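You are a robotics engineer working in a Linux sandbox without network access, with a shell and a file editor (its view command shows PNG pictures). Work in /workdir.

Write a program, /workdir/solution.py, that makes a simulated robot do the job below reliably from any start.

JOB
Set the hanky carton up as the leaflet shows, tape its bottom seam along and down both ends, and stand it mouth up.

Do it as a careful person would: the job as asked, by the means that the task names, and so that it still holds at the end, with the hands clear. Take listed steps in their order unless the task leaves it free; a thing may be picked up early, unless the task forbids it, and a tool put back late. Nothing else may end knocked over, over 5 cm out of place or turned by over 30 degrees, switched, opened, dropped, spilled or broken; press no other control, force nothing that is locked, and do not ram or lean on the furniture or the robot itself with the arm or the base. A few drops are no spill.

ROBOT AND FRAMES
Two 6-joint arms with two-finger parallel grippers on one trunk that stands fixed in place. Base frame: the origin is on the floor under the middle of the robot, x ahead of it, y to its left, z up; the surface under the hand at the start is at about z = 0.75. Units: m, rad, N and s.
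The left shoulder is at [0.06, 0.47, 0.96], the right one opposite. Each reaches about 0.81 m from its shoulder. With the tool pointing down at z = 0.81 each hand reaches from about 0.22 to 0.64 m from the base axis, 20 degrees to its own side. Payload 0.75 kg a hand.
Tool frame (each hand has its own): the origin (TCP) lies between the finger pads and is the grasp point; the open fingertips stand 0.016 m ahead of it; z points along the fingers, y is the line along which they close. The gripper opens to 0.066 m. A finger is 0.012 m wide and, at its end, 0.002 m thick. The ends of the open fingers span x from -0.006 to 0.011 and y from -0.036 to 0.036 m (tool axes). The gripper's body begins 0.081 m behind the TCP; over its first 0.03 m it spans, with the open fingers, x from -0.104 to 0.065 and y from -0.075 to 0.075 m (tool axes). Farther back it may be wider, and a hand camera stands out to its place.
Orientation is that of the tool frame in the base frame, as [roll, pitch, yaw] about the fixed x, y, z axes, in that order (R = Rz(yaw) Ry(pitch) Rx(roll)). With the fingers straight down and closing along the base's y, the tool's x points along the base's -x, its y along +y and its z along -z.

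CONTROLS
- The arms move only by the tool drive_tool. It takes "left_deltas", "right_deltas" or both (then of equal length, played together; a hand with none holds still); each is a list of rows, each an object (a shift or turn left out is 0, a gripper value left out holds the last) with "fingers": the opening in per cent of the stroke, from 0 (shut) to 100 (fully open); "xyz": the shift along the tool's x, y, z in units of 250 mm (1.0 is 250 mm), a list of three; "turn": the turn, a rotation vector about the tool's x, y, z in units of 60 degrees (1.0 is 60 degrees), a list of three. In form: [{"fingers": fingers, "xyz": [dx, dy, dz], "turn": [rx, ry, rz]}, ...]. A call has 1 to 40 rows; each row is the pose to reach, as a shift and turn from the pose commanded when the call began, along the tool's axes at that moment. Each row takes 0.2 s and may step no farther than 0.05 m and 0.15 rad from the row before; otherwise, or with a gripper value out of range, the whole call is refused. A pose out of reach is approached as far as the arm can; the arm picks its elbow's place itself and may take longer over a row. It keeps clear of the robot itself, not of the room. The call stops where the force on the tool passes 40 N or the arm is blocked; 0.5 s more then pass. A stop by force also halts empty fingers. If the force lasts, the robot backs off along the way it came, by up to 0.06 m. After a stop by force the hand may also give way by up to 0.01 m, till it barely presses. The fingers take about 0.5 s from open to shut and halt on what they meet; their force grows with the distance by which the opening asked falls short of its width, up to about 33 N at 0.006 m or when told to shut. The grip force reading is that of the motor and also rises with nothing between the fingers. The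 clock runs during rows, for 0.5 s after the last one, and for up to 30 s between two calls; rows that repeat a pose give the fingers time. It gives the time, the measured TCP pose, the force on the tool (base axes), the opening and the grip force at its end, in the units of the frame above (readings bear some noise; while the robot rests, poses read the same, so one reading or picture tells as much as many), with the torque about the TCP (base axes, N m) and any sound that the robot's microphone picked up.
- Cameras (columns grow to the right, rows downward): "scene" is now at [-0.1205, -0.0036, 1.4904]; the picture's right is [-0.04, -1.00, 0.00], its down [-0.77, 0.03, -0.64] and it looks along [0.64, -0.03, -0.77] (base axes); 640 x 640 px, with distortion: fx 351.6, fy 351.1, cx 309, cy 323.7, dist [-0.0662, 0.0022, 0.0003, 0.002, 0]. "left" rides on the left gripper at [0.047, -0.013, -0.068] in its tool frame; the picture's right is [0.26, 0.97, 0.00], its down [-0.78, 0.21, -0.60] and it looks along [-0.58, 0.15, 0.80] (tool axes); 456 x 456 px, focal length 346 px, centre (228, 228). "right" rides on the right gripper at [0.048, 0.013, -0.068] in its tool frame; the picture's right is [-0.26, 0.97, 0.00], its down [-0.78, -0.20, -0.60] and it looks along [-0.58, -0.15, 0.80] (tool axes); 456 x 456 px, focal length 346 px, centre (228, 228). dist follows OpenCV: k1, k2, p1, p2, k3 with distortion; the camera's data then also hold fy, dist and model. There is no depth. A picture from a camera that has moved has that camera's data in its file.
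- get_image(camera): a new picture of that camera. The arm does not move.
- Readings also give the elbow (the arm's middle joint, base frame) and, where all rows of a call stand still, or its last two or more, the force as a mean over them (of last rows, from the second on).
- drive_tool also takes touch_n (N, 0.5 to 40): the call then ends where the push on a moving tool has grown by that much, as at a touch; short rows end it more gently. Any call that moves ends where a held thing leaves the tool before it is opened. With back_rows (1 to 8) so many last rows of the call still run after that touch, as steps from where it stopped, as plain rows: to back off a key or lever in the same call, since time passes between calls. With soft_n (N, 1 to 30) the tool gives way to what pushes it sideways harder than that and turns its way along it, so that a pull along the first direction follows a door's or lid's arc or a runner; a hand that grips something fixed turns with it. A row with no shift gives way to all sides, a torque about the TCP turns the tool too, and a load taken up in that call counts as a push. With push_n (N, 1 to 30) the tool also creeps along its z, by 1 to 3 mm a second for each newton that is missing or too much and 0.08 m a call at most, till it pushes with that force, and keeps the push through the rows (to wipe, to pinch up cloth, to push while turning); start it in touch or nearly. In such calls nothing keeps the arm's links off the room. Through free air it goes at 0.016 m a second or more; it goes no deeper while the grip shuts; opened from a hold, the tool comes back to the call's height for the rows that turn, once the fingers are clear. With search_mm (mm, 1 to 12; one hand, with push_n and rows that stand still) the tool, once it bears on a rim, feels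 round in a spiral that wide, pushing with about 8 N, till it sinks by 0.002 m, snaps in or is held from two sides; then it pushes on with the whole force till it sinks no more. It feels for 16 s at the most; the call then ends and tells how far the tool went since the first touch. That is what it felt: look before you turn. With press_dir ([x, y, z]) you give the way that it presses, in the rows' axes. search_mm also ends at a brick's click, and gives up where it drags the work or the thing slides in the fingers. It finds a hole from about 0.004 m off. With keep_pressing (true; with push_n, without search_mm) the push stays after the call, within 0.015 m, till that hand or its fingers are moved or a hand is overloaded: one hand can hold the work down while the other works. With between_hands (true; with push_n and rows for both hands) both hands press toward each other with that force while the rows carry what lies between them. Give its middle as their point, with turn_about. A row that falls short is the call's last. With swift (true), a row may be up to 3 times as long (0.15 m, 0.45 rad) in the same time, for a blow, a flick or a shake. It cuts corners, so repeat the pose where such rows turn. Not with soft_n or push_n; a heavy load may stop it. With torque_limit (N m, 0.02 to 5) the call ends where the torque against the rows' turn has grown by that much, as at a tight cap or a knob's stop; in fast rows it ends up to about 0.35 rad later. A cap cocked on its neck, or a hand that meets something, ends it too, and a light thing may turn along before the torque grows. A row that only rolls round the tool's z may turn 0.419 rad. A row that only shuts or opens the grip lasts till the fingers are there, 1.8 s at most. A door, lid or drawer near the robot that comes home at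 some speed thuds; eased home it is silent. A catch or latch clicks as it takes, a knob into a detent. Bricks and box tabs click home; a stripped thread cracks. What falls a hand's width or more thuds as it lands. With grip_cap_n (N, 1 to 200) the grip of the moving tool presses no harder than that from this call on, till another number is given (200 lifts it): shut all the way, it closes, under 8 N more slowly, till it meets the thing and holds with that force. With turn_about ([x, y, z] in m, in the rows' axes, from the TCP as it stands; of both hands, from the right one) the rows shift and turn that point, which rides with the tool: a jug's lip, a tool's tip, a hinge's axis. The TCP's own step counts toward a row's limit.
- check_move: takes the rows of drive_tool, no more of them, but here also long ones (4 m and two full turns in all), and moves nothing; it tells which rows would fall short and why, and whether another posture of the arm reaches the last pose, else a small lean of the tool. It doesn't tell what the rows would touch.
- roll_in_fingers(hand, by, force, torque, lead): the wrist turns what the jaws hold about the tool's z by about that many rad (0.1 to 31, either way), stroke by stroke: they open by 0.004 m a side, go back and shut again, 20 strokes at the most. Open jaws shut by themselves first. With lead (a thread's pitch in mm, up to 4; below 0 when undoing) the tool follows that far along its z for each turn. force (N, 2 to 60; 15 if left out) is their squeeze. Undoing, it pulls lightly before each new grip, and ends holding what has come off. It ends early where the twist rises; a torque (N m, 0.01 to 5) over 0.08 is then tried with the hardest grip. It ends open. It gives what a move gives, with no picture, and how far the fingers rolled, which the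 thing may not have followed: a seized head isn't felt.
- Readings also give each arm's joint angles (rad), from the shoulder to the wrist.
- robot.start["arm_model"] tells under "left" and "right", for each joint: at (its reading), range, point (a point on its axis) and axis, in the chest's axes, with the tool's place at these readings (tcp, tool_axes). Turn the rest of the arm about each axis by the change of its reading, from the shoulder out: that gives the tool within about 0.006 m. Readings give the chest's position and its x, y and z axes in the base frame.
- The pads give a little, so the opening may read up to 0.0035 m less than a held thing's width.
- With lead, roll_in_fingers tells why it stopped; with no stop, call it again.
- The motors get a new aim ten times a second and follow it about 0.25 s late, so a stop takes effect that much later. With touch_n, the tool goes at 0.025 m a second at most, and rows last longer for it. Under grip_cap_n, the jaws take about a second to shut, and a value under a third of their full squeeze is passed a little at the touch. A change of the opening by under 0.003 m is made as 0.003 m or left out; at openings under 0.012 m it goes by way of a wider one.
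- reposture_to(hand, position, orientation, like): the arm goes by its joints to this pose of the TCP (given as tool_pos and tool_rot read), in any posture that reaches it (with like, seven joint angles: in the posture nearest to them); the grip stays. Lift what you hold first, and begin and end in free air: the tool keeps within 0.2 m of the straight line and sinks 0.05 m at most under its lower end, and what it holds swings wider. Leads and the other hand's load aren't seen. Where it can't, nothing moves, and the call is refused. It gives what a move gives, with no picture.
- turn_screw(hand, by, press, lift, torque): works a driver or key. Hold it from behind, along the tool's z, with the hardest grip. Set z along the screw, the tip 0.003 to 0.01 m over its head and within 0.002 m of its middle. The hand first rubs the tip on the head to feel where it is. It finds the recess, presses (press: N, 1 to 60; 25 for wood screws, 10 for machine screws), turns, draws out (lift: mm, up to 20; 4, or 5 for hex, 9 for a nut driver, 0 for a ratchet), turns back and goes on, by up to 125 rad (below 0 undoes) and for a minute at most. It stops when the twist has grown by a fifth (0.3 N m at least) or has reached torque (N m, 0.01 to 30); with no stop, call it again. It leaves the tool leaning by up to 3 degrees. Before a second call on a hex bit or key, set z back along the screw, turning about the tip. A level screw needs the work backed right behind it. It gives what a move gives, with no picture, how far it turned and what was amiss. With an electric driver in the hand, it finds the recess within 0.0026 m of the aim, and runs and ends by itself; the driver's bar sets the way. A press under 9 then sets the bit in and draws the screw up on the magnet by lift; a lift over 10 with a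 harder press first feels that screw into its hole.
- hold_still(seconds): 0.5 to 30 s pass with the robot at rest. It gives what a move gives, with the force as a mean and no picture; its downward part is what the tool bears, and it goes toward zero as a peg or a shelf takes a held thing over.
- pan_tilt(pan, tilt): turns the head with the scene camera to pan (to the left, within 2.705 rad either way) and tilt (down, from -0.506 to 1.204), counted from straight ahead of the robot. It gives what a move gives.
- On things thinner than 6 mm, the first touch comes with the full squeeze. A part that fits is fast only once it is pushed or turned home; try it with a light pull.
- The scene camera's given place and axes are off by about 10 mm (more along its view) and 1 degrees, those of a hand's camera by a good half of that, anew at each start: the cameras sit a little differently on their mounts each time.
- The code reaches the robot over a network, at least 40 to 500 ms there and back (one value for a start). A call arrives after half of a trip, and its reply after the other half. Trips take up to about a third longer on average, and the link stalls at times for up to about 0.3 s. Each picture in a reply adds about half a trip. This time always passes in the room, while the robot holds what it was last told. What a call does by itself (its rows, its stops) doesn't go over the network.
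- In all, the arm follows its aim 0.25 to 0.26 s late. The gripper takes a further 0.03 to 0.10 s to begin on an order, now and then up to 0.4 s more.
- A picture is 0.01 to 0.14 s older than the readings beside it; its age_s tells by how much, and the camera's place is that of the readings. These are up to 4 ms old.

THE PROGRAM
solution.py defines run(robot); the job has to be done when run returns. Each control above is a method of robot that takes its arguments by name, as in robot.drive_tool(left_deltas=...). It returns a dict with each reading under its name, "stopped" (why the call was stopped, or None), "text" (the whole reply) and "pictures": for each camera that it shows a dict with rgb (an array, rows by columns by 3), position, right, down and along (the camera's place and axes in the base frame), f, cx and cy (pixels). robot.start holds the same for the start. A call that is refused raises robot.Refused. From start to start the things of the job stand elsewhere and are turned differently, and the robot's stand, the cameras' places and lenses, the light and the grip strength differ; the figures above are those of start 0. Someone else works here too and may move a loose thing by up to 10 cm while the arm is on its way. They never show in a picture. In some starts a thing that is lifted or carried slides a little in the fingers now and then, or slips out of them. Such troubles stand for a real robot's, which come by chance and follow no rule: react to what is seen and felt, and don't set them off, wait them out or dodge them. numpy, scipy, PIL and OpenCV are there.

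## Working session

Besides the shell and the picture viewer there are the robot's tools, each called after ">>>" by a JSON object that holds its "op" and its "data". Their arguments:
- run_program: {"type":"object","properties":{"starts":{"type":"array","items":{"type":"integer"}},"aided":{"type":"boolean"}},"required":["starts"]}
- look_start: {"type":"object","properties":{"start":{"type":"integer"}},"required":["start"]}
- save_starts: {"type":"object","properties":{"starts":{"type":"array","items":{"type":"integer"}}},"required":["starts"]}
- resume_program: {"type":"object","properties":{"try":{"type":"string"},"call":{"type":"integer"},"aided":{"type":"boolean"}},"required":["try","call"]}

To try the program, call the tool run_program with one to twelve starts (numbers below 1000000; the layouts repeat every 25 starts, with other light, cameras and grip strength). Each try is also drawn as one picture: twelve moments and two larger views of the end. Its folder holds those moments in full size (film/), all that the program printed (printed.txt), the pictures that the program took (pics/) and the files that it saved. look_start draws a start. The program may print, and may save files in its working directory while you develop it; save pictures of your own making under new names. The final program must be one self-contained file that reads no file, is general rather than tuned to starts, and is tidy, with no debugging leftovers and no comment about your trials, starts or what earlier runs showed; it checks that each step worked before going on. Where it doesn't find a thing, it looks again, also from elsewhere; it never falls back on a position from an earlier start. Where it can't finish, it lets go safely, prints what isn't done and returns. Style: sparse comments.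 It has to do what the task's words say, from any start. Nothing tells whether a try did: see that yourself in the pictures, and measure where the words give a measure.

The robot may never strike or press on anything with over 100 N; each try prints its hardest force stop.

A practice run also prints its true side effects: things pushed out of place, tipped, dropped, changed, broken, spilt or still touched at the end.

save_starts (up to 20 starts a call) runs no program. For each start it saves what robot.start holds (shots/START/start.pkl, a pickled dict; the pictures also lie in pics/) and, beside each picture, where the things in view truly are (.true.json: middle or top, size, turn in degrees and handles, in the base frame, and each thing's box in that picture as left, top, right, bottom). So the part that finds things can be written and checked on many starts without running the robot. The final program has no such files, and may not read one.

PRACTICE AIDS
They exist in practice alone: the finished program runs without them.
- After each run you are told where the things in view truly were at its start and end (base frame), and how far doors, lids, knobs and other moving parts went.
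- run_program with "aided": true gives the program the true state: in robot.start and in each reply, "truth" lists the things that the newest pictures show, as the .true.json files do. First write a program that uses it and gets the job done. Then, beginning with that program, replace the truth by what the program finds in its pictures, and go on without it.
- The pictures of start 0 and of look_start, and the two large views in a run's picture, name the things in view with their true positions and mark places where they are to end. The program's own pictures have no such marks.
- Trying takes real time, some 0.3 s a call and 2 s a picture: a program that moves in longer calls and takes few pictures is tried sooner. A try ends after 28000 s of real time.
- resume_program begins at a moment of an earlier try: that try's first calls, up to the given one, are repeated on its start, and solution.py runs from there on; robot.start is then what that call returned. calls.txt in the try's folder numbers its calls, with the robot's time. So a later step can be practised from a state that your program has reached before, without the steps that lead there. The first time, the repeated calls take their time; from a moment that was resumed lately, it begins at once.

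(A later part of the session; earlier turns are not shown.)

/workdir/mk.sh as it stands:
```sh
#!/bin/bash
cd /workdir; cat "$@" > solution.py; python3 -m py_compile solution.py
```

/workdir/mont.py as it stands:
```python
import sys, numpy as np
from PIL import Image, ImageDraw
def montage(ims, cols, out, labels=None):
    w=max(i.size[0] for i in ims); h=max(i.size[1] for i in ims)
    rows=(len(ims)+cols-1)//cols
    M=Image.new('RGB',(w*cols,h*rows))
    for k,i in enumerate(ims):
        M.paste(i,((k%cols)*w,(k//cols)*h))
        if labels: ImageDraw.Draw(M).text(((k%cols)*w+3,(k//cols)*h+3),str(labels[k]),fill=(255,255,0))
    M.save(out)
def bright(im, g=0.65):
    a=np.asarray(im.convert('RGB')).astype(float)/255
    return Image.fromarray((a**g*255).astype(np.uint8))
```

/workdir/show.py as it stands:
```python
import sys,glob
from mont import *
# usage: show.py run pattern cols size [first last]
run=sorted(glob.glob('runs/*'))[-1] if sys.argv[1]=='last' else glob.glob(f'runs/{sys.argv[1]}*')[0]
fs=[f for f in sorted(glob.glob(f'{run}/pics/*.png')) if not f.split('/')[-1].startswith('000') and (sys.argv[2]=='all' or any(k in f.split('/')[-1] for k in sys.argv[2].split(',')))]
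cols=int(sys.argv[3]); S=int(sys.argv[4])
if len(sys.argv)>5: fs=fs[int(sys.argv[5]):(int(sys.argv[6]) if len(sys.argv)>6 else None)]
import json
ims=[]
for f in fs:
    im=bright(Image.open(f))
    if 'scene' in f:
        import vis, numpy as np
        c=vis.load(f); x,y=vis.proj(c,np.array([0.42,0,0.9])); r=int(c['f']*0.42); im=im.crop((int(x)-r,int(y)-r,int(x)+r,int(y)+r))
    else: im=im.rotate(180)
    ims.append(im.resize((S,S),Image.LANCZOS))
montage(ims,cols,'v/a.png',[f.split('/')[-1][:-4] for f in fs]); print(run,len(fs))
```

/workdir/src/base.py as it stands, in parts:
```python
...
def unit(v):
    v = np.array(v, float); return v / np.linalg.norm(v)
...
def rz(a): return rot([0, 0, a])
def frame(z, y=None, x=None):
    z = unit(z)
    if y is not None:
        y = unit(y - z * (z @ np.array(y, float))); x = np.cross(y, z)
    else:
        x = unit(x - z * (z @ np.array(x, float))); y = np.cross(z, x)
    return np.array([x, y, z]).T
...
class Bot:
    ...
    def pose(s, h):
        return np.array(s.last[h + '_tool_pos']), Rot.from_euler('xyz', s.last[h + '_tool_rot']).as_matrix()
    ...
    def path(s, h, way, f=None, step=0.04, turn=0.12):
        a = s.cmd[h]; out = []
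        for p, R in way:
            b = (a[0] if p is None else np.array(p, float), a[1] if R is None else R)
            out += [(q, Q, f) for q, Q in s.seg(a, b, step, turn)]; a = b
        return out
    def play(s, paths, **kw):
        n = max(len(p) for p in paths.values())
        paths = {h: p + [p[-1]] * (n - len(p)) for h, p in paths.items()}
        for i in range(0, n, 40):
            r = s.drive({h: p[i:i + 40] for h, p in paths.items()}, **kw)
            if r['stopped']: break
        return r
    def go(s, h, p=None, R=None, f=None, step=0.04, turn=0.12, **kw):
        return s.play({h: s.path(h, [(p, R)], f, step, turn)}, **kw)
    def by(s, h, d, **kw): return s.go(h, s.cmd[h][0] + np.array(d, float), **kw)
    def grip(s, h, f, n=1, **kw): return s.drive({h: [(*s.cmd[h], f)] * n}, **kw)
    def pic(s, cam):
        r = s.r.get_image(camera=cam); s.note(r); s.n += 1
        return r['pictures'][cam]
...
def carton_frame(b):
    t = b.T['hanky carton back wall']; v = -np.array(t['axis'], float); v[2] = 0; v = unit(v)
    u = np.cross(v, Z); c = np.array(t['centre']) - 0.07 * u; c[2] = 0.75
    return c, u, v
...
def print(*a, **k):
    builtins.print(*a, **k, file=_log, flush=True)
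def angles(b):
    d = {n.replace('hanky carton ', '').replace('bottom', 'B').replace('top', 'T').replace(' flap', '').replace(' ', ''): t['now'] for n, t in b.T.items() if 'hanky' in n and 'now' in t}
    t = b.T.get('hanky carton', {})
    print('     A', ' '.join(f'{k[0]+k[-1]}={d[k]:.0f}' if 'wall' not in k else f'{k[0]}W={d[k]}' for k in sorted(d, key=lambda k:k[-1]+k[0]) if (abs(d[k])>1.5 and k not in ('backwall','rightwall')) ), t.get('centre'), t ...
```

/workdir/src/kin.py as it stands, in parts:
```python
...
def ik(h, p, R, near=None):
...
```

```bash
cd /workdir; python3 show.py last all 5 280; cat $(ls -d runs/* | tail -1)/log.txt
```

```text
runs/011_start6 9
   !! stopped in row 2 (right hand): the force on the tool changed
   !! stopped in row 2 (left hand): the force on the tool changed 
[489. 188. 774.] [ 442. -170.  770.] [-6.  9.  4.] [-5. -9.  4.]
     A lW=2.0 [0.473, 0.079, 0.751] -95.0 0 [0.461, -0.061, 0.76]
[484. 188. 787.] [ 437. -170.  795.] [ 2.  2. -3.] [-0. -2. -3.]
     A lW=2.0 [0.468, 0.078, 0.766] -95.0 5 [0.456, -0.061, 0.778]
[487. 189. 790.] [ 442. -168.  801.] [ 0.  9. -2.] [-2. -9. -1.]
     A lW=2.0 [0.47, 0.08, 0.768] -95.0 7 [0.458, -0.059, 0.78]
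[489. 190. 792.] [ 446. -167.  805.] [-0. 12. -1.] [ -5. -14.   1.]
     A lW=6.8 [0.473, 0.08, 0.766] -95.0 7 [0.463, -0.059, 0.786]
[488. 192. 796.] [ 441. -162.  808.] [ 3. 12. -4.] [ -1. -14.  -1.]
     A lW=16.4 [0.47, 0.082, 0.765] -96.0 5 [0.459, -0.054, 0.799]
[488. 190. 812.] [ 444. -156.  825.] [ 1. 14. -2.] [ -2. -16.   2.]
     A lW=30.5 [0.471, 0.081, 0.771] -96.0 10 [0.462, -0.05, 0.825]
[490. 183. 834.] [ 447. -147.  846.] [ 5. 18.  2.] [ -3. -16.   7.]
     A lW=47.9 [0.473, 0.076, 0.782] -96.0 16 [0.465, -0.043, 0.859]
[490. 173. 855.] [ 447. -134.  868.] [ 5. 18.  7.] [ -0. -15.   8.]
     A lW=66.5 [0.473, 0.068, 0.791] -96.0 22 [0.464, -0.033, 0.892]
[483. 159. 874.] [ 441. -113.  891.] [ 6. 12.  5.] [  2. -11.  12.]
     A lW=88.1 [0.465, 0.055, 0.8] -96.0 28 [0.458, -0.016, 0.925]
[479. 148. 875.] [438. -92. 904.] [ 8. 13.  8.] [ 0. -7. 18.]
     A lW=104.1 [0.459, 0.042, 0.801] -96.0 28 [0.455, 0.007, 0.94]
[476. 138. 877.] [434. -75. 909.] [ 6. 18.  9.] [ -5. -10.  20.]
     A lW=116.5 [0.454, 0.031, 0.802] -97.0 29 [0.453, 0.024, 0.945]
[479. 131. 884.] [439. -64. 908.] [ 1. 25. 16.] [-11. -15.  22.]
     A lW=125.4 [0.455, 0.025, 0.805] -97.0 31 [0.456, 0.033, 0.948]
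   !! ['stopped in row 3 (left hand): the arm was blocked (hand on something outside); the command']
[482. 130. 886.] [442. -52. 907.] [ 0.  1. -1.] [1. 2. 3.]
     A lW=131.3 [0.456, 0.023, 0.806] -97.0 31 [0.459, 0.045, 0.946]
[481. 128. 887.] [447. -48. 908.] [ 3.  3. -1.] [-5. -6.  1.]
     A lW=135.0 [0.457, 0.017, 0.807] -97.0 31 [0.466, 0.05, 0.945]
[472. 132. 876.] [450. -48. 903.] [ 2. -0. -0.] [4. 5. 7.]
     A lW=133.7 [0.46, 0.017, 0.799] -95.0 27 [0.463, 0.055, 0.936]
[477. 141. 871.] [450. -58. 896.] [-0.  0.  0.] [0. 3. 6.]
     A lW=129.8 [0.459, -0.005, 0.777] -96.0 14 [0.465, 0.054, 0.907]
[478. 153. 862.] [450. -75. 877.] [ 1.  2. -0.] [3. 1. 1.]
     A lW=115.7 [0.459, 0.0, 0.759] -96.0 4 [0.464, 0.05, 0.893]
[478. 158. 852.] [444. -84. 861.] [ 0. -0.  2.] [ 4.  3. -1.]
     A lW=109.5 [0.459, 0.0, 0.751] -96.0 0 [0.464, 0.047, 0.887]
[479. 168. 842.] [444. -94. 850.] [ 1. -1.  2.] [ 4.  2. -2.]
     A lW=105.9 [0.459, 0.0, 0.751] -96.0 0 [0.463, 0.038, 0.889]
[484. 209. 834.] [ 438. -133.  851.] [ 2. -1. -2.] [ 4.  3. -1.]
     A lW=85.8 [0.459, 0.0, 0.751] -96.0 0 [0.458, -0.01, 0.894]
     A lW=85.2 [0.459, 0.0, 0.751] -96.0 0 [0.458, -0.012, 0.894]
```

View /workdir/v/a.png

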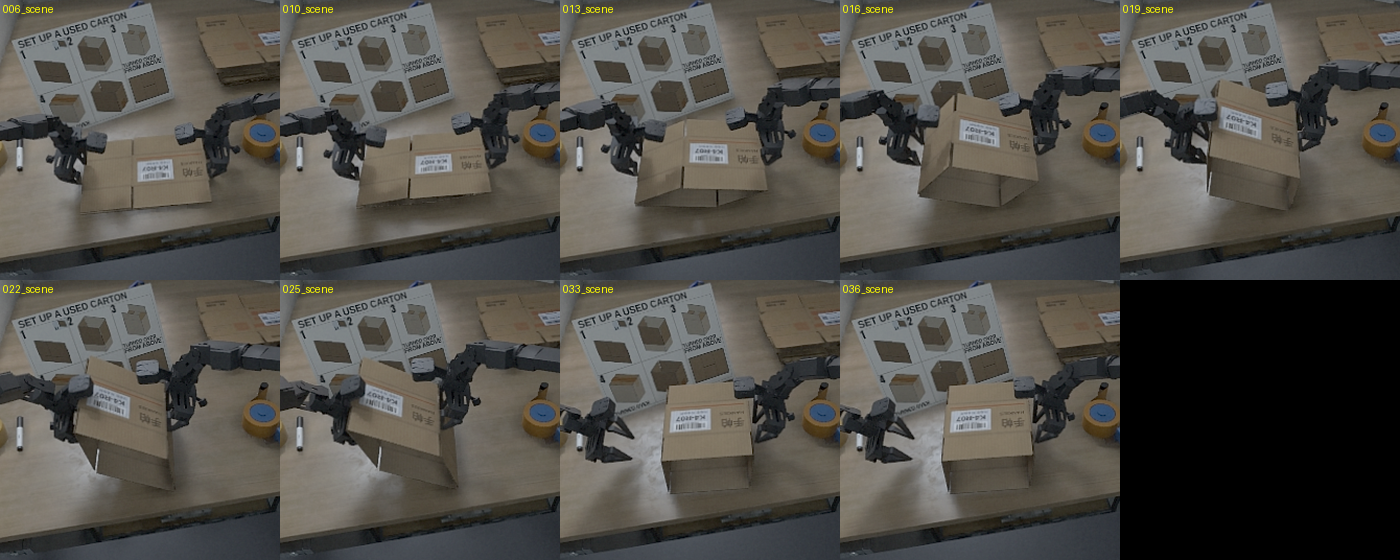

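```bash
cd /workdir; cat > src/e8.py <<'E'
ROLLER=np.array([0.1055,-0.060,0.0])
def gun_axes(phi,travel):
    t=unit(travel); gz=np.cross(Z,t)*1.0
    gx=-t*np.cos(phi)+Z*np.sin(phi)
    return np.array([gx,np.cross(gz,gx),gz]).T
def run(robot):
    b=Bot(robot); b.showq=True
    c,u,v=carton_frame(b)
    g=b.T['blue tape gun']; G=rz(np.radians(g['yaw'])); O=np.array(g['centre'])+G@[0.035,0.0095,0]
    t=np.radians(30)
    Rg=frame([np.sin(t),0,-np.cos(t)],y=[0,1,0]); pg=np.array([-0.080,-0.026,-0.004])
    def tool(O,G): return O+G@pg,G@Rg
    def gun():
        p,R=b.pose('right'); G=R@Rg.T; O=p-G@pg; g=b.T['blue tape gun']
        print('   gun pred centre',(O+G@[-0.035,-0.0095,0]).round(3),'handle',(O+G@[-0.1287,-0.0258,0]).round(3),'true',g['centre'],g.get('handles'),g['yaw'],g['tilt'],g['size'],[n for n in b.T if 'tape' in n])
    p,R=tool(O,G)
    RL=frame(-Z+0.6*u,x=-u)
    b.play({'right':b.path('right',[(p-0.08*R[:,2],R)]),'left':b.path('left',[(c-0.1*u+0.06*Z,RL)],f=0.03)})
    b.pic('right')
    b.go('right',p,R,step=0.02); b.pic('right')
    b.grip('right',0); b.pic('right'); gun()
    b.by('right',0.05*Z,step=0.01); gun()
    b.by('right',0.15*Z); gun(); b.pic('right')
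    tr=-v
    def at(roller,phi,**kw):
        G=gun_axes(np.radians(phi),tr); p,R=tool(roller-G@ROLLER,G); return b.go('right',p,R,**kw)
    S=c+0.1*u+0.08*v
    at(S+0.12*Z,270); b.pic('right'); b.pic('scene'); gun()
    b.by('left',-0.07*Z,touch_n=4); b.by('left',-0.005*Z)
    at(S+0.05*Z,270)
    b.by('right',-0.06*Z,touch_n=3); gun()
    b.by('right',-0.01*Z); b.pic('right'); b.pic('left'); gun()
    for k in range(4):
        b.by('right',0.035*tr,step=0.008); b.pic('right'); b.pic('left'); gun(); angles(b)
    b.pic('scene')
E
./mk.sh src/base.py src/e8.py
cat > t.py <<'E'
exec(open('src/base.py').read().split('import sys, builtins')[0]); exec(open('src/kin.py').read()); exec(open('src/e8.py').read())
t=np.radians(30); Rg=frame([np.sin(t),0,-np.cos(t)],y=[0,1,0]); pg=np.array([-0.080,-0.026,-0.004])
for phi in (230,270,300,330):
  G=gun_axes(np.radians(phi),[-1,0.12,0]); O=np.array([0.5,-0.1,0.8])-G@ROLLER
  print(G.round(2).tolist(),np.linalg.det(G)); print(ik('right',O+G@pg,G@Rg))
E
python3 t.py
```

```text
[[-0.64, 0.76, -0.12], [0.08, -0.09, -0.99], [-0.77, -0.64, 0.0]] 1.0000000000000002
(array([0.2748, 1.317 , 0.1974, 1.1762, 1.5566, 2.4074]), np.float64(-0.04748639662599774))
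[[-0.0, 0.99, -0.12], [0.0, -0.12, -0.99], [-1.0, -0.0, 0.0]] 1.0
(array([0.4115, 0.5626, 1.3348, 1.1515, 0.9573, 1.5242]), np.float64(0.09536781177362619))
[[0.5, 0.86, -0.12], [-0.06, -0.1, -0.99], [-0.87, 0.5, 0.0]] 1.0000000000000002
(array([0.6115, 0.2416, 1.9425, 1.7485, 0.507 , 0.5158]), np.float64(0.21636776408866876))
[[0.86, 0.5, -0.12], [-0.1, -0.06, -0.99], [-0.5, 0.87, 0.0]] 1.0
(array([ 0.876 ,  0.2949,  2.3073, -0.1536, -0.7832,  2.1157]), np.float64(0.3070143032726645))
```

```bash
cd /workdir && ls && ls src runs && cat src/base.py && cat src/e8.py
```

```text
__pycache__
fitk.py
lst.py
mk.sh
mont.py
pics
runs
shots
show.py
solution.py
src
start0
t.py
v
vis.py
runs:
003_start1
004_start1
005_start6
006_start6
007_start6
008_start6
009_start6
010_start6
011_start6

src:
base.py
e1.py
e2.py
e3.py
e4.py
e5.py
e6.py
e7.py
e8.py
kin.py
import numpy as np, cv2, pickle
from scipy.spatial.transform import Rotation as Rot
np.set_printoptions(precision=4, suppress=True, linewidth=160)
Z = np.array([0., 0., 1.])
REC = []
HANDS = ('left', 'right')

def unit(v):
    v = np.array(v, float); return v / np.linalg.norm(v)
def rot(v): return Rot.from_rotvec(np.array(v, float)).as_matrix()
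def rvec(R): return Rot.from_matrix(R).as_rotvec()
def rz(a): return rot([0, 0, a])
def frame(z, y=None, x=None):
    z = unit(z)
    if y is not None:
        y = unit(y - z * (z @ np.array(y, float))); x = np.cross(y, z)
    else:
        x = unit(x - z * (z @ np.array(x, float))); y = np.cross(z, x)
    return np.array([x, y, z]).T
DOWN = frame([0, 0, -1], y=[0, 1, 0])

class Bot:
    def __init__(s, robot):
        s.r = robot; s.last = robot.start; s.n = 0; s.T = {}; s.showq = False; s.verbose = True
        s.note(robot.start)
        s.cmd = {h: s.pose(h) for h in HANDS}
    def note(s, r):
        for t in r.get('truth', None) or []:
            s.T[t['name']] = t
    def pose(s, h):
        return np.array(s.last[h + '_tool_pos']), Rot.from_euler('xyz', s.last[h + '_tool_rot']).as_matrix()
    def force(s, h): return np.array(s.last[h + '_force'])
    def width(s, h): return s.last[h + '_width']
    def drive(s, paths, **kw):
        args = {}
        for h, path in paths.items():
            p0, R0 = s.cmd[h]; rows = []
            for p, R, f in path:
                row = {'xyz': [float(v) for v in R0.T @ (p - p0) / 0.25], 'turn': [float(v) for v in rvec(R0.T @ R) / np.radians(60)]}
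                if f is not None: row['fingers'] = float(np.clip(f / 0.066 * 100, 0, 100))
                rows.append(row)
            args[h + '_deltas'] = rows
        r = s.r.drive_tool(**args, **kw); s.last = r; s.note(r); s.n += 1
        extra = [l for l in r['text'].split('\n') if not l.startswith(('time_s', 'left_', 'right_', 'chest', 'head')) and 'joints allow' not in l]
        for h, path in paths.items():
            bad = r['stopped'] or any('out of reach' in l and l.startswith(h) for l in extra)
            s.cmd[h] = s.pose(h) if bad else (path[-1][0].copy(), path[-1][1].copy())
            p, R = s.pose(h)
            REC.append((h, path[-1][0], path[-1][1], bool(bad), p, R, r[h+'_joint angles'], r[h+'_force'], r[h+'_wrist_torque'])); pickle.dump(REC, open('rec.pkl','wb'))
            if s.verbose: print(f"[{r['time_s']:.1f}] {h[0]} p={(p*1000).round().astype(int)} e={((p-path[-1][0])*1000).round().astype(int)} F={s.force(h).round().astype(int)} w={s.width(h)*1000:.0f}" + (f" q={np.round(r[h+'_joint angles'],2)}" if s.showq else ''))
        extra = [e for e in extra if 'stops so far' not in e]
        if r['stopped'] or extra: print('   !!', [e[:90] for e in extra if 'changed by as much' not in e and 'stops so far' not in e] or str(r['stopped'])[:60])
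        return r
    def seg(s, a, b, step=0.04, turn=0.12, n=None):
        rv = rvec(b[1] @ a[1].T); d = b[0] - a[0]
        n = n or int(max(1, np.ceil(np.linalg.norm(d) / step), np.ceil(np.linalg.norm(rv) / turn)))
        return [(a[0] + d * k / n, rot(rv * k / n) @ a[1]) for k in range(1, n + 1)]
    def path(s, h, way, f=None, step=0.04, turn=0.12):
        a = s.cmd[h]; out = []
        for p, R in way:
            b = (a[0] if p is None else np.array(p, float), a[1] if R is None else R)
            out += [(q, Q, f) for q, Q in s.seg(a, b, step, turn)]; a = b
        return out
    def play(s, paths, **kw):
        n = max(len(p) for p in paths.values())
        paths = {h: p + [p[-1]] * (n - len(p)) for h, p in paths.items()}
        for i in range(0, n, 40):
            r = s.drive({h: p[i:i + 40] for h, p in paths.items()}, **kw)
            if r['stopped']: break
        return r
    def go(s, h, p=None, R=None, f=None, step=0.04, turn=0.12, **kw):
        return s.play({h: s.path(h, [(p, R)], f, step, turn)}, **kw)
    def by(s, h, d, **kw): return s.go(h, s.cmd[h][0] + np.array(d, float), **kw)
    def grip(s, h, f, n=1, **kw): return s.drive({h: [(*s.cmd[h], f)] * n}, **kw)
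    def pic(s, cam):
        r = s.r.get_image(camera=cam); s.note(r); s.n += 1
        return r['pictures'][cam]
    def tell(s, key='hanky'):
        for n, t in s.T.items():
            if key in n: print('    T', n, {k: v for k, v in t.items() if k in ('centre', 'yaw', 'tilt', 'now', 'axis', 'pivot', 'handles', 'size')})

def cam_axes(h):
    sg = 1 if h == 'left' else -1
    u, _, vt = np.linalg.svd(np.array([[0.26 * sg, 0.97, 0], [-0.78, 0.21 * sg, -0.6], [-0.58, 0.15 * sg, 0.8]]).T)
    return np.array([0.0475, -0.013 * sg, -0.068]), u @ vt
def cam_pose(h, pos, target, up=(0, 0, 1)):
    o, C = cam_axes(h); pos = np.array(pos, float)
    R = frame(np.array(target) - pos, y=np.array(up, float)) @ C.T
    return pos - R @ o, R

import sys, builtins
def quiet_end():
    print('.' * 10)
def carton_frame(b):
    t = b.T['hanky carton back wall']; v = -np.array(t['axis'], float); v[2] = 0; v = unit(v)
    u = np.cross(v, Z); c = np.array(t['centre']) - 0.07 * u; c[2] = 0.75
    return c, u, v
_log = open('log.txt', 'w')
def print(*a, **k):
    builtins.print(*a, **k, file=_log, flush=True)
def angles(b):
    d = {n.replace('hanky carton ', '').replace('bottom', 'B').replace('top', 'T').replace(' flap', '').replace(' ', ''): t['now'] for n, t in b.T.items() if 'hanky' in n and 'now' in t}
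    t = b.T.get('hanky carton', {})
    print('     A', ' '.join(f'{k[0]+k[-1]}={d[k]:.0f}' if 'wall' not in k else f'{k[0]}W={d[k]}' for k in sorted(d, key=lambda k:k[-1]+k[0]) if (abs(d[k])>1.5 and k not in ('backwall','rightwall')) ), t.get('centre'), t.get('yaw'), t.get('tilt'), b.T.get('hanky carton back wall', {}).get('centre'))
ROLLER=np.array([0.1055,-0.060,0.0])
def gun_axes(phi,travel):
    t=unit(travel); gz=np.cross(Z,t)*1.0
    gx=-t*np.cos(phi)+Z*np.sin(phi)
    return np.array([gx,np.cross(gz,gx),gz]).T
def run(robot):
    b=Bot(robot); b.showq=True
    c,u,v=carton_frame(b)
    g=b.T['blue tape gun']; G=rz(np.radians(g['yaw'])); O=np.array(g['centre'])+G@[0.035,0.0095,0]
    t=np.radians(30)
    Rg=frame([np.sin(t),0,-np.cos(t)],y=[0,1,0]); pg=np.array([-0.080,-0.026,-0.004])
    def tool(O,G): return O+G@pg,G@Rg
    def gun():
        p,R=b.pose('right'); G=R@Rg.T; O=p-G@pg; g=b.T['blue tape gun']
        print('   gun pred centre',(O+G@[-0.035,-0.0095,0]).round(3),'handle',(O+G@[-0.1287,-0.0258,0]).round(3),'true',g['centre'],g.get('handles'),g['yaw'],g['tilt'],g['size'],[n for n in b.T if 'tape' in n])
    p,R=tool(O,G)
    RL=frame(-Z+0.6*u,x=-u)
    b.play({'right':b.path('right',[(p-0.08*R[:,2],R)]),'left':b.path('left',[(c-0.1*u+0.06*Z,RL)],f=0.03)})
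    b.pic('right')
    b.go('right',p,R,step=0.02); b.pic('right')
    b.grip('right',0); b.pic('right'); gun()
    b.by('right',0.05*Z,step=0.01); gun()
    b.by('right',0.15*Z); gun(); b.pic('right')
    tr=-v
    def at(roller,phi,**kw):
        G=gun_axes(np.radians(phi),tr); p,R=tool(roller-G@ROLLER,G); return b.go('right',p,R,**kw)
    S=c+0.1*u+0.08*v
    at(S+0.12*Z,270); b.pic('right'); b.pic('scene'); gun()
    b.by('left',-0.07*Z,touch_n=4); b.by('left',-0.005*Z)
    at(S+0.05*Z,270)
    b.by('right',-0.06*Z,touch_n=3); gun()
    b.by('right',-0.01*Z); b.pic('right'); b.pic('left'); gun()
    for k in range(4):
        b.by('right',0.035*tr,step=0.008); b.pic('right'); b.pic('left'); gun(); angles(b)
    b.pic('scene')
```

```bash
cd /workdir && cat src/kin.py && cat src/e4.py && cat show.py && cat vis.py
```

```text
SHOULDER = {'left': np.array([0.06, 0.47, 0.96]), 'right': np.array([0.06, -0.47, 0.96])}
LIMITS = np.array([[-3.05, 3.05], [-1.81, 1.22], [0.2, 3.1], [-3.05, 3.05], [-1.83, 2.19], [-3.05, 3.05]])

def _r(axis, a):
    c, s = np.cos(a), np.sin(a)
    return np.array([[[1, 0, 0], [0, c, -s], [0, s, c]], [[c, 0, s], [0, 1, 0], [-s, 0, c]], [[c, -s, 0], [s, c, 0], [0, 0, 1]]][axis])

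def fk(h, q):
    sg = 1 if h == 'right' else -1
    p = SHOULDER[h].copy(); R = np.eye(3); pts = []; axes = []
    for axis, k, a, link in ((2, sg, q[0], (0, 0, 0)), (1, 1, q[1], (0.06, 0, 0.3)), (1, 1, q[2], (0, 0, 0.2)),
                             (2, sg, q[3], (0, 0, 0.1)), (1, 1, q[4], (0, 0, 0.105)), (2, sg, q[5], (0, 0, 0.095))):
        pts.append(p); axes.append(k * R[:, axis]); R = R @ _r(axis, k * a); p = p + R @ link
    J = np.array([np.r_[np.cross(a, p - o), a] for o, a in zip(pts, axes)]).T
    return p, R, J, pts

def ik(h, p, R, near=None):
    sg = 1 if h == 'right' else -1
    w = p - 0.2 * R[:, 2] - SHOULDER[h]; r = np.hypot(w[0], w[1]); d = np.linalg.norm(w); L = np.hypot(0.06, 0.3); off = np.arctan2(0.06, 0.3)
    bend = np.arccos(np.clip((d * d - L * L - 0.09) / (0.6 * L), -1, 1))
    q0 = np.arctan2(w[1], w[0]); q1 = np.arctan2(r, w[2]) - np.arctan2(0.3 * np.sin(bend), L + 0.3 * np.cos(bend)) - off; q2 = bend + off
    M = (_r(2, q0) @ _r(1, q1 + q2)).T @ R
    b = np.arccos(np.clip(M[2, 2], -1, 1)); a = np.arctan2(M[1, 2], M[0, 2]); c = np.arctan2(M[2, 1], -M[2, 0])
    wrap = lambda x: (x + np.pi) % (2 * np.pi) - np.pi
    sols = [np.array([sg * q0, q1, q2, sg * a, b, sg * c]), np.array([sg * q0, q1, q2, wrap(sg * a + np.pi), -b, wrap(sg * c + np.pi)])]
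    near = np.zeros(6) if near is None else near
    return min(sols, key=lambda s: np.abs(s - near)[3:].sum() + 2 * abs(s[3] - near[3])), L + 0.3 - d
def run(robot):
    b=Bot(robot); b.verbose=False
    c,u,v=carton_frame(b)
    RL=frame(-Z+0.2*u,x=-u); RR=frame(-Z-0.2*u,x=u)
    pl=c-0.205*u+0.04*Z; pr=c+0.205*u+0.04*Z
    b.play({'right':b.path('right',[(pr+0.05*Z,RR),(pr,RR)]),'left':b.path('left',[(pl+0.05*Z,RL),(pl,RL)])})
    b.by('right',[0,0,-0.05],touch_n=3)
    b.by('left',[0,0,-0.05],touch_n=3)
    TIP=np.array([-0.006,0,0.012])
    def both(dl,dr,n=3,tl=0,tr=0):
        P={}
        for h,d,t in (('left',dl,tl),('right',dr,tr)):
            p,R=b.cmd[h]; R2=rot(v*t)@R
            P[h]=[(*q,None) for q in b.seg(b.cmd[h],(p+R@TIP+d-R2@TIP,R2),n=n)]
        b.play(P); print((b.pose('left')[0]*1000).round(),(b.pose('right')[0]*1000).round(),b.force('left').round(),b.force('right').round()); angles(b)
    def fix(h):
        p=b.pose(h)[0]; return -v*((p-c)@v)*0.7
    both(0.035*u,-0.035*u,5)
    b.pic('scene')
    both(0.03*Z,0.04*Z,5)
    for k in range(12):
        th=b.T['hanky carton left wall']['now']
        dz=0.015 if 5<th<80 else 0
        both(0.01*u+fix('left')+dz*Z,-0.01*u+fix('right')+dz*Z,tl=-0.08*(th>20),tr=0.03*(th>20))
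        if k%2==1: b.pic('scene')
        if k>3 and th<3: return
    for k in range(5):
        both(-0.01*u+fix('left')-0.01*Z,0.01*u+fix('right')-0.01*Z)
    both(-0.04*u,0.04*u); b.pic('scene'); robot.hold_still(seconds=5); b.pic('scene'); angles(b)
import sys,glob
from mont import *
# usage: show.py run pattern cols size [first last]
run=sorted(glob.glob('runs/*'))[-1] if sys.argv[1]=='last' else glob.glob(f'runs/{sys.argv[1]}*')[0]
fs=[f for f in sorted(glob.glob(f'{run}/pics/*.png')) if not f.split('/')[-1].startswith('000') and (sys.argv[2]=='all' or any(k in f.split('/')[-1] for k in sys.argv[2].split(',')))]
cols=int(sys.argv[3]); S=int(sys.argv[4])
if len(sys.argv)>5: fs=fs[int(sys.argv[5]):(int(sys.argv[6]) if len(sys.argv)>6 else None)]
import json
ims=[]
for f in fs:
    im=bright(Image.open(f))
    if 'scene' in f:
        import vis, numpy as np
        c=vis.load(f); x,y=vis.proj(c,np.array([0.42,0,0.9])); r=int(c['f']*0.42); im=im.crop((int(x)-r,int(y)-r,int(x)+r,int(y)+r))
    else: im=im.rotate(180)
    ims.append(im.resize((S,S),Image.LANCZOS))
montage(ims,cols,'v/a.png',[f.split('/')[-1][:-4] for f in fs]); print(run,len(fs))
import json, numpy as np, cv2
from PIL import Image
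def load(path):
    c=json.load(open(path.replace('.png','.json'))); c={k:(np.array(v) if isinstance(v,list) else v) for k,v in c.items()}
    c['rgb']=np.asarray(Image.open(path).convert('RGB')); return c
def proj(c,P):
    d=np.asarray(P,float)-c['position']; z=d@c['along']; x=d@c['right']/z; y=d@c['down']/z
    if 'dist' in c:
        k1,k2,p1,p2,k3=c['dist']; r=x*x+y*y; s=1+r*(k1+r*(k2+r*k3))
        x,y=x*s+2*p1*x*y+p2*(r+2*x*x),y*s+p1*(r+2*y*y)+2*p2*x*y
    return np.stack([c['cx']+c['f']*x,c['cy']+c.get('fy',c['f'])*y],-1)
def ray(c,uv):
    uv=np.asarray(uv,float); x0=(uv[...,0]-c['cx'])/c['f']; y0=(uv[...,1]-c['cy'])/c.get('fy',c['f']); x,y=x0,y0
    if 'dist' in c:
        k1,k2,p1,p2,k3=c['dist']
        for _ in range(8):
            r=x*x+y*y; s=1+r*(k1+r*(k2+r*k3)); x,y=(x0-2*p1*x*y-p2*(r+2*x*x))/s,(y0-p1*(r+2*y*y)-2*p2*x*y)/s
    return x[...,None]*c['right']+y[...,None]*c['down']+c['along']
def onz(c,uv,z):
    d=ray(c,uv); return c['position']+d*((z-c['position'][2])/d[...,2])[...,None]
def ortho(c,o,ex,ey,w,h,res):
    X,Y=np.meshgrid(np.arange(w)-w/2,np.arange(h)-h/2)
    P=np.array(o)+X[...,None]*res*np.array(ex)+Y[...,None]*res*np.array(ey)
    uv=proj(c,P).astype(np.float32)-0.5
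    return cv2.remap(c['rgb'],uv[...,0],uv[...,1],cv2.INTER_CUBIC)
def gam(a,g=0.65): return ((a/255.)**g*255).astype(np.uint8)
```

>>> {"op": "run_program", "data": {"starts": [6], "aided": true}}

```text
start 6: the program ran to its end; ended at 32 s after 32 calls; force stops 0; side effects: hanky carton left is still touched; tape gun is still touched; picture: runs/012_start6/film.png
truly, at the start (base frame, m): hanky carton middle [0.466, 0.077, 0.751], turned -97.0 degrees; hanky carton left bottom flap middle [0.384, 0.123, 0.757], turned to 0.0 degrees (shut 90.0, open 0.0); hanky carton back bottom flap middle [0.359, -0.05, 0.76], turned to 0.0 degrees (shut 90.0, open 0.0); hanky carton front bottom flap middle [0.377, 0.089, 0.751], turned to 0.0 degrees (shut 90.0, open 0.0); hanky carton left wall middle [0.471, 0.112, 0.757], turned to 2.0 degrees (shut 90.0, open 0.0); hanky carton back wall middle [0.449, -0.062, 0.76], turned to 178.0 degrees (shut 90.0, open 0.0); hanky carton left top flap middle [0.557, 0.101, 0.757], turned to 0.0 degrees (shut 90.0, open 0.0); hanky carton back top flap middle [0.538, -0.073, 0.76], turned to 0.0 degrees (shut 90.0, open 0.0); blue tape gun middle [0.466, -0.352, 0.779], turned 8.0 degrees; marker pen middle [0.605, 0.375, 0.759], turned 7.0 degrees; new tape roll middle [0.605, 0.465, 0.774], turned -90.0 degrees
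truly, at the end (base frame, m): hanky carton left wall middle [0.472, 0.111, 0.759], turned to 2.0 degrees (shut 90.0, open 0.0); blue tape gun middle [0.437, -0.081, 0.913], turned 90.0 degrees; hanky carton left bottom flap middle [0.386, 0.123, 0.759], turned to 0.0 degrees (shut 90.0, open 0.0); hanky carton front bottom flap middle [0.378, 0.088, 0.753], turned to 0.1 degrees (shut 90.0, open 0.0); hanky carton left top flap middle [0.558, 0.1, 0.759], turned to 0.0 degrees (shut 90.0, open 0.0); hanky carton front top flap middle [0.557, 0.064, 0.753], turned to 0.1 degrees (shut 90.0, open 0.0); hanky carton back wall middle [0.449, -0.062, 0.759], turned to 178.0 degrees (shut 90.0, open 0.0); hanky carton back bottom flap middle [0.359, -0.05, 0.759], turned to 0.4 degrees (shut 90.0, open 0.0); hanky carton back top flap middle [0.538, -0.074, 0.759], turned to 0.4 degrees (shut 90.0, open 0.0); marker pen middle [0.605, 0.375, 0.759], turned 7.0 degrees; carton leaflet middle [0.796, 0.104, 0.883], turned -73.0 degrees; new tape roll middle [0.605, 0.465, 0.774], turned -90.0 degrees
truly, parts that move: hanky carton left bottom flap turns from 90 (shut) to 0 (open) degrees: 0 at the start, 0 to 0 on the way, 0 at the end; hanky carton back bottom flap turns from 90 (shut) to 0 (open) degrees: 0 at the start, 0 to 0.4 on the way, 0.4 at the end; hanky carton front bottom flap turns from 90 (shut) to 0 (open) degrees: 0 at the start, 0 to 0.1 on the way, 0.1 at the end; hanky carton left wall turns from 90 (shut) to 0 (open) degrees: 2 at the start, 2 to 2 on the way, 2 at the end; hanky carton back wall turns from 90 (shut) to 0 (open) degrees: 178 at the start, 178 to 178 on the way, 178 at the end; hanky carton left top flap turns from 90 (shut) to 0 (open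) degrees: 0 at the start, 0 to 0 on the way, 0 at the end; hanky carton back top flap turns from 90 (shut) to 0 (open) degrees: 0 at the start, 0 to 0.5 on the way, 0.4 at the end; flat cup carton first short base flap turns from 90 (shut) to 0 (open) degrees: 0.1 at the start, 0.1 to 0.1 on the way, 0.1 at the end
```

```bash
cd /workdir && cat runs/012_start6/log.txt | cut -c1-220 && python3 show.py last all 4 380
```

```text
[3.7] r p=[ 384 -376  845] e=[0 4 0] F=[0 1 2] w=66 q=[ 0.34  0.    0.    2.51 -0.75  0.13  0.91]
[3.7] l p=[468 106 812] e=[-3 -1  2] F=[-5  1  1] w=30 q=[ 0.56  0.73  0.    1.41  0.65  0.87 -1.54]
[5.5] r p=[ 421 -370  776] e=[-3  4  1] F=[-2  1  2] w=66 q=[ 0.31  0.33  0.    2.39 -2.51  0.12  2.67]
[6.9] r p=[ 422 -371  776] e=[-1  3  1] F=[-3 -1  0] w=22 q=[ 0.3   0.34  0.    2.39 -2.52  0.13  2.68]
   gun pred centre [ 0.465 -0.349  0.781] handle [ 0.374 -0.378  0.78 ] true [0.467, -0.348, 0.779] [[0.376, -0.376, 0.779]] 7.0 0 [0.307, 0.125, 0.058] ['blue tape gun', 'new tape roll']
[9.3] r p=[ 417 -374  814] e=[ -7   0 -11] F=[ 2  0 -4] w=22 q=[ 0.3   0.19  0.    2.39 -0.81  0.11  0.95]
   gun pred centre [ 0.459 -0.351  0.816] handle [ 0.369 -0.381  0.819] true [0.456, -0.351, 0.806] [[0.369, -0.384, 0.823]] 10.0 11 [0.307, 0.125, 0.058] ['blue tape gun', 'new tape roll']
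[10.8] r p=[ 420 -374  959] e=[ -4   0 -16] F=[ 0  1 -6] w=22 q=[ 0.3  -0.17  0.    2.18 -0.12  0.64  0.23]
   gun pred centre [ 0.462 -0.351  0.962] handle [ 0.372 -0.381  0.965] true [0.458, -0.35, 0.951] [[0.371, -0.384, 0.97]] 10.0 12 [0.307, 0.125, 0.058] ['blue tape gun', 'new tape roll']
[15.4] r p=[ 556 -103 1047] e=[-3 -1 -8] F=[-5 -2 -5] w=22 q=[0.39 0.59 0.   1.06 1.   1.1  1.79]
   gun pred centre [ 0.571 -0.11   1.002] handle [ 0.557 -0.106  1.096] true [0.573, -0.1, 1.004] [[0.554, -0.11, 1.097]] 79.0 97 [0.307, 0.125, 0.058] ['blue tape gun', 'new tape roll']
[18.2] l p=[470 104 787] e=[-1 -2 47] F=[-1  0  2] w=30 q=[ 0.56  0.78  0.    1.4   0.69  0.84 -1.59]
   !! stopped in row 2 (left hand): the force on the tool changed 
[19.1] l p=[470 104 787] e=[0 0 5] F=[0 0 4] w=30 q=[ 0.56  0.78  0.    1.4   0.69  0.84 -1.59]
[20.1] r p=[ 554 -105  979] e=[-4 -2 -6] F=[-1  0 -3] w=22 q=[0.39 0.64 0.   1.21 1.09 1.   1.61]
[22.2] r p=[ 555 -104  957] e=[-4 -1 32] F=[-1 -1  0] w=22 q=[0.39 0.66 0.   1.25 1.14 0.97 1.55]
   !! stopped in row 2 (right hand): the force on the tool changed
   gun pred centre [ 0.569 -0.111  0.912] handle [ 0.556 -0.107  1.006] true [0.57, -0.1, 0.915] [[0.552, -0.11, 1.008]] 87.0 98 [0.307, 0.125, 0.058] ['blue tape gun', 'new tape roll']
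[23.1] r p=[ 555 -104  957] e=[ 1  0 10] F=[1 0 4] w=22 q=[0.39 0.66 0.   1.26 1.16 0.97 1.54]
   gun pred centre [ 0.57  -0.11   0.911] handle [ 0.557 -0.108  1.006] true [0.571, -0.099, 0.915] [[0.553, -0.111, 1.007]] 87.0 98 [0.307, 0.125, 0.058] ['blue tape gun', 'new tape roll']
[25.1] r p=[ 526 -101  956] e=[ 6 -2  9] F=[4 1 7] w=22 q=[0.42 0.57 0.   1.43 1.23 0.91 1.46]
   gun pred centre [ 0.54  -0.107  0.91 ] handle [ 0.528 -0.106  1.005] true [0.541, -0.096, 0.914] [[0.524, -0.108, 1.007]] 89.0 98 [0.307, 0.125, 0.058] ['blue tape gun', 'new tape roll']
     A lW=2.0 [0.467, 0.077, 0.752] -97.0 0 [0.449, -0.062, 0.759]
[27.2] r p=[492 -98 956] e=[ 7 -3  8] F=[4 1 6] w=22 q=[0.45 0.48 0.   1.59 1.3  0.85 1.38]
   gun pred centre [ 0.506 -0.104  0.91 ] handle [ 0.493 -0.103  1.004] true [0.507, -0.093, 0.914] [[0.489, -0.105, 1.007]] 89.0 99 [0.307, 0.125, 0.058] ['blue tape gun', 'new tape roll']
     A lW=2.0 [0.467, 0.077, 0.752] -97.0 0 [0.449, -0.062, 0.759]
[29.2] r p=[457 -93 955] e=[ 6 -3  8] F=[4 1 6] w=22 q=[0.5  0.4  0.   1.73 1.36 0.8  1.31]
   gun pred centre [ 0.471 -0.099  0.909] handle [ 0.459 -0.097  1.004] true [0.472, -0.087, 0.914] [[0.454, -0.099, 1.006]] 88.0 99 [0.307, 0.125, 0.058] ['blue tape gun', 'new tape roll']
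     A lW=2.0 [0.467, 0.077, 0.752] -97.0 0 [0.449, -0.062, 0.759]
[31.3] r p=[422 -87 954] e=[ 6 -1  7] F=[2 1 6] w=22 q=[0.56 0.33 0.   1.85 1.43 0.75 1.26]
   gun pred centre [ 0.436 -0.093  0.908] handle [ 0.423 -0.092  1.003] true [0.437, -0.081, 0.913] [[0.419, -0.094, 1.006]] 90.0 99 [0.307, 0.125, 0.058] ['blue tape gun', 'new tape roll']
     A lW=2.0 [0.467, 0.077, 0.752] -97.0 0 [0.449, -0.062, 0.759]
runs/012_start6 17
```

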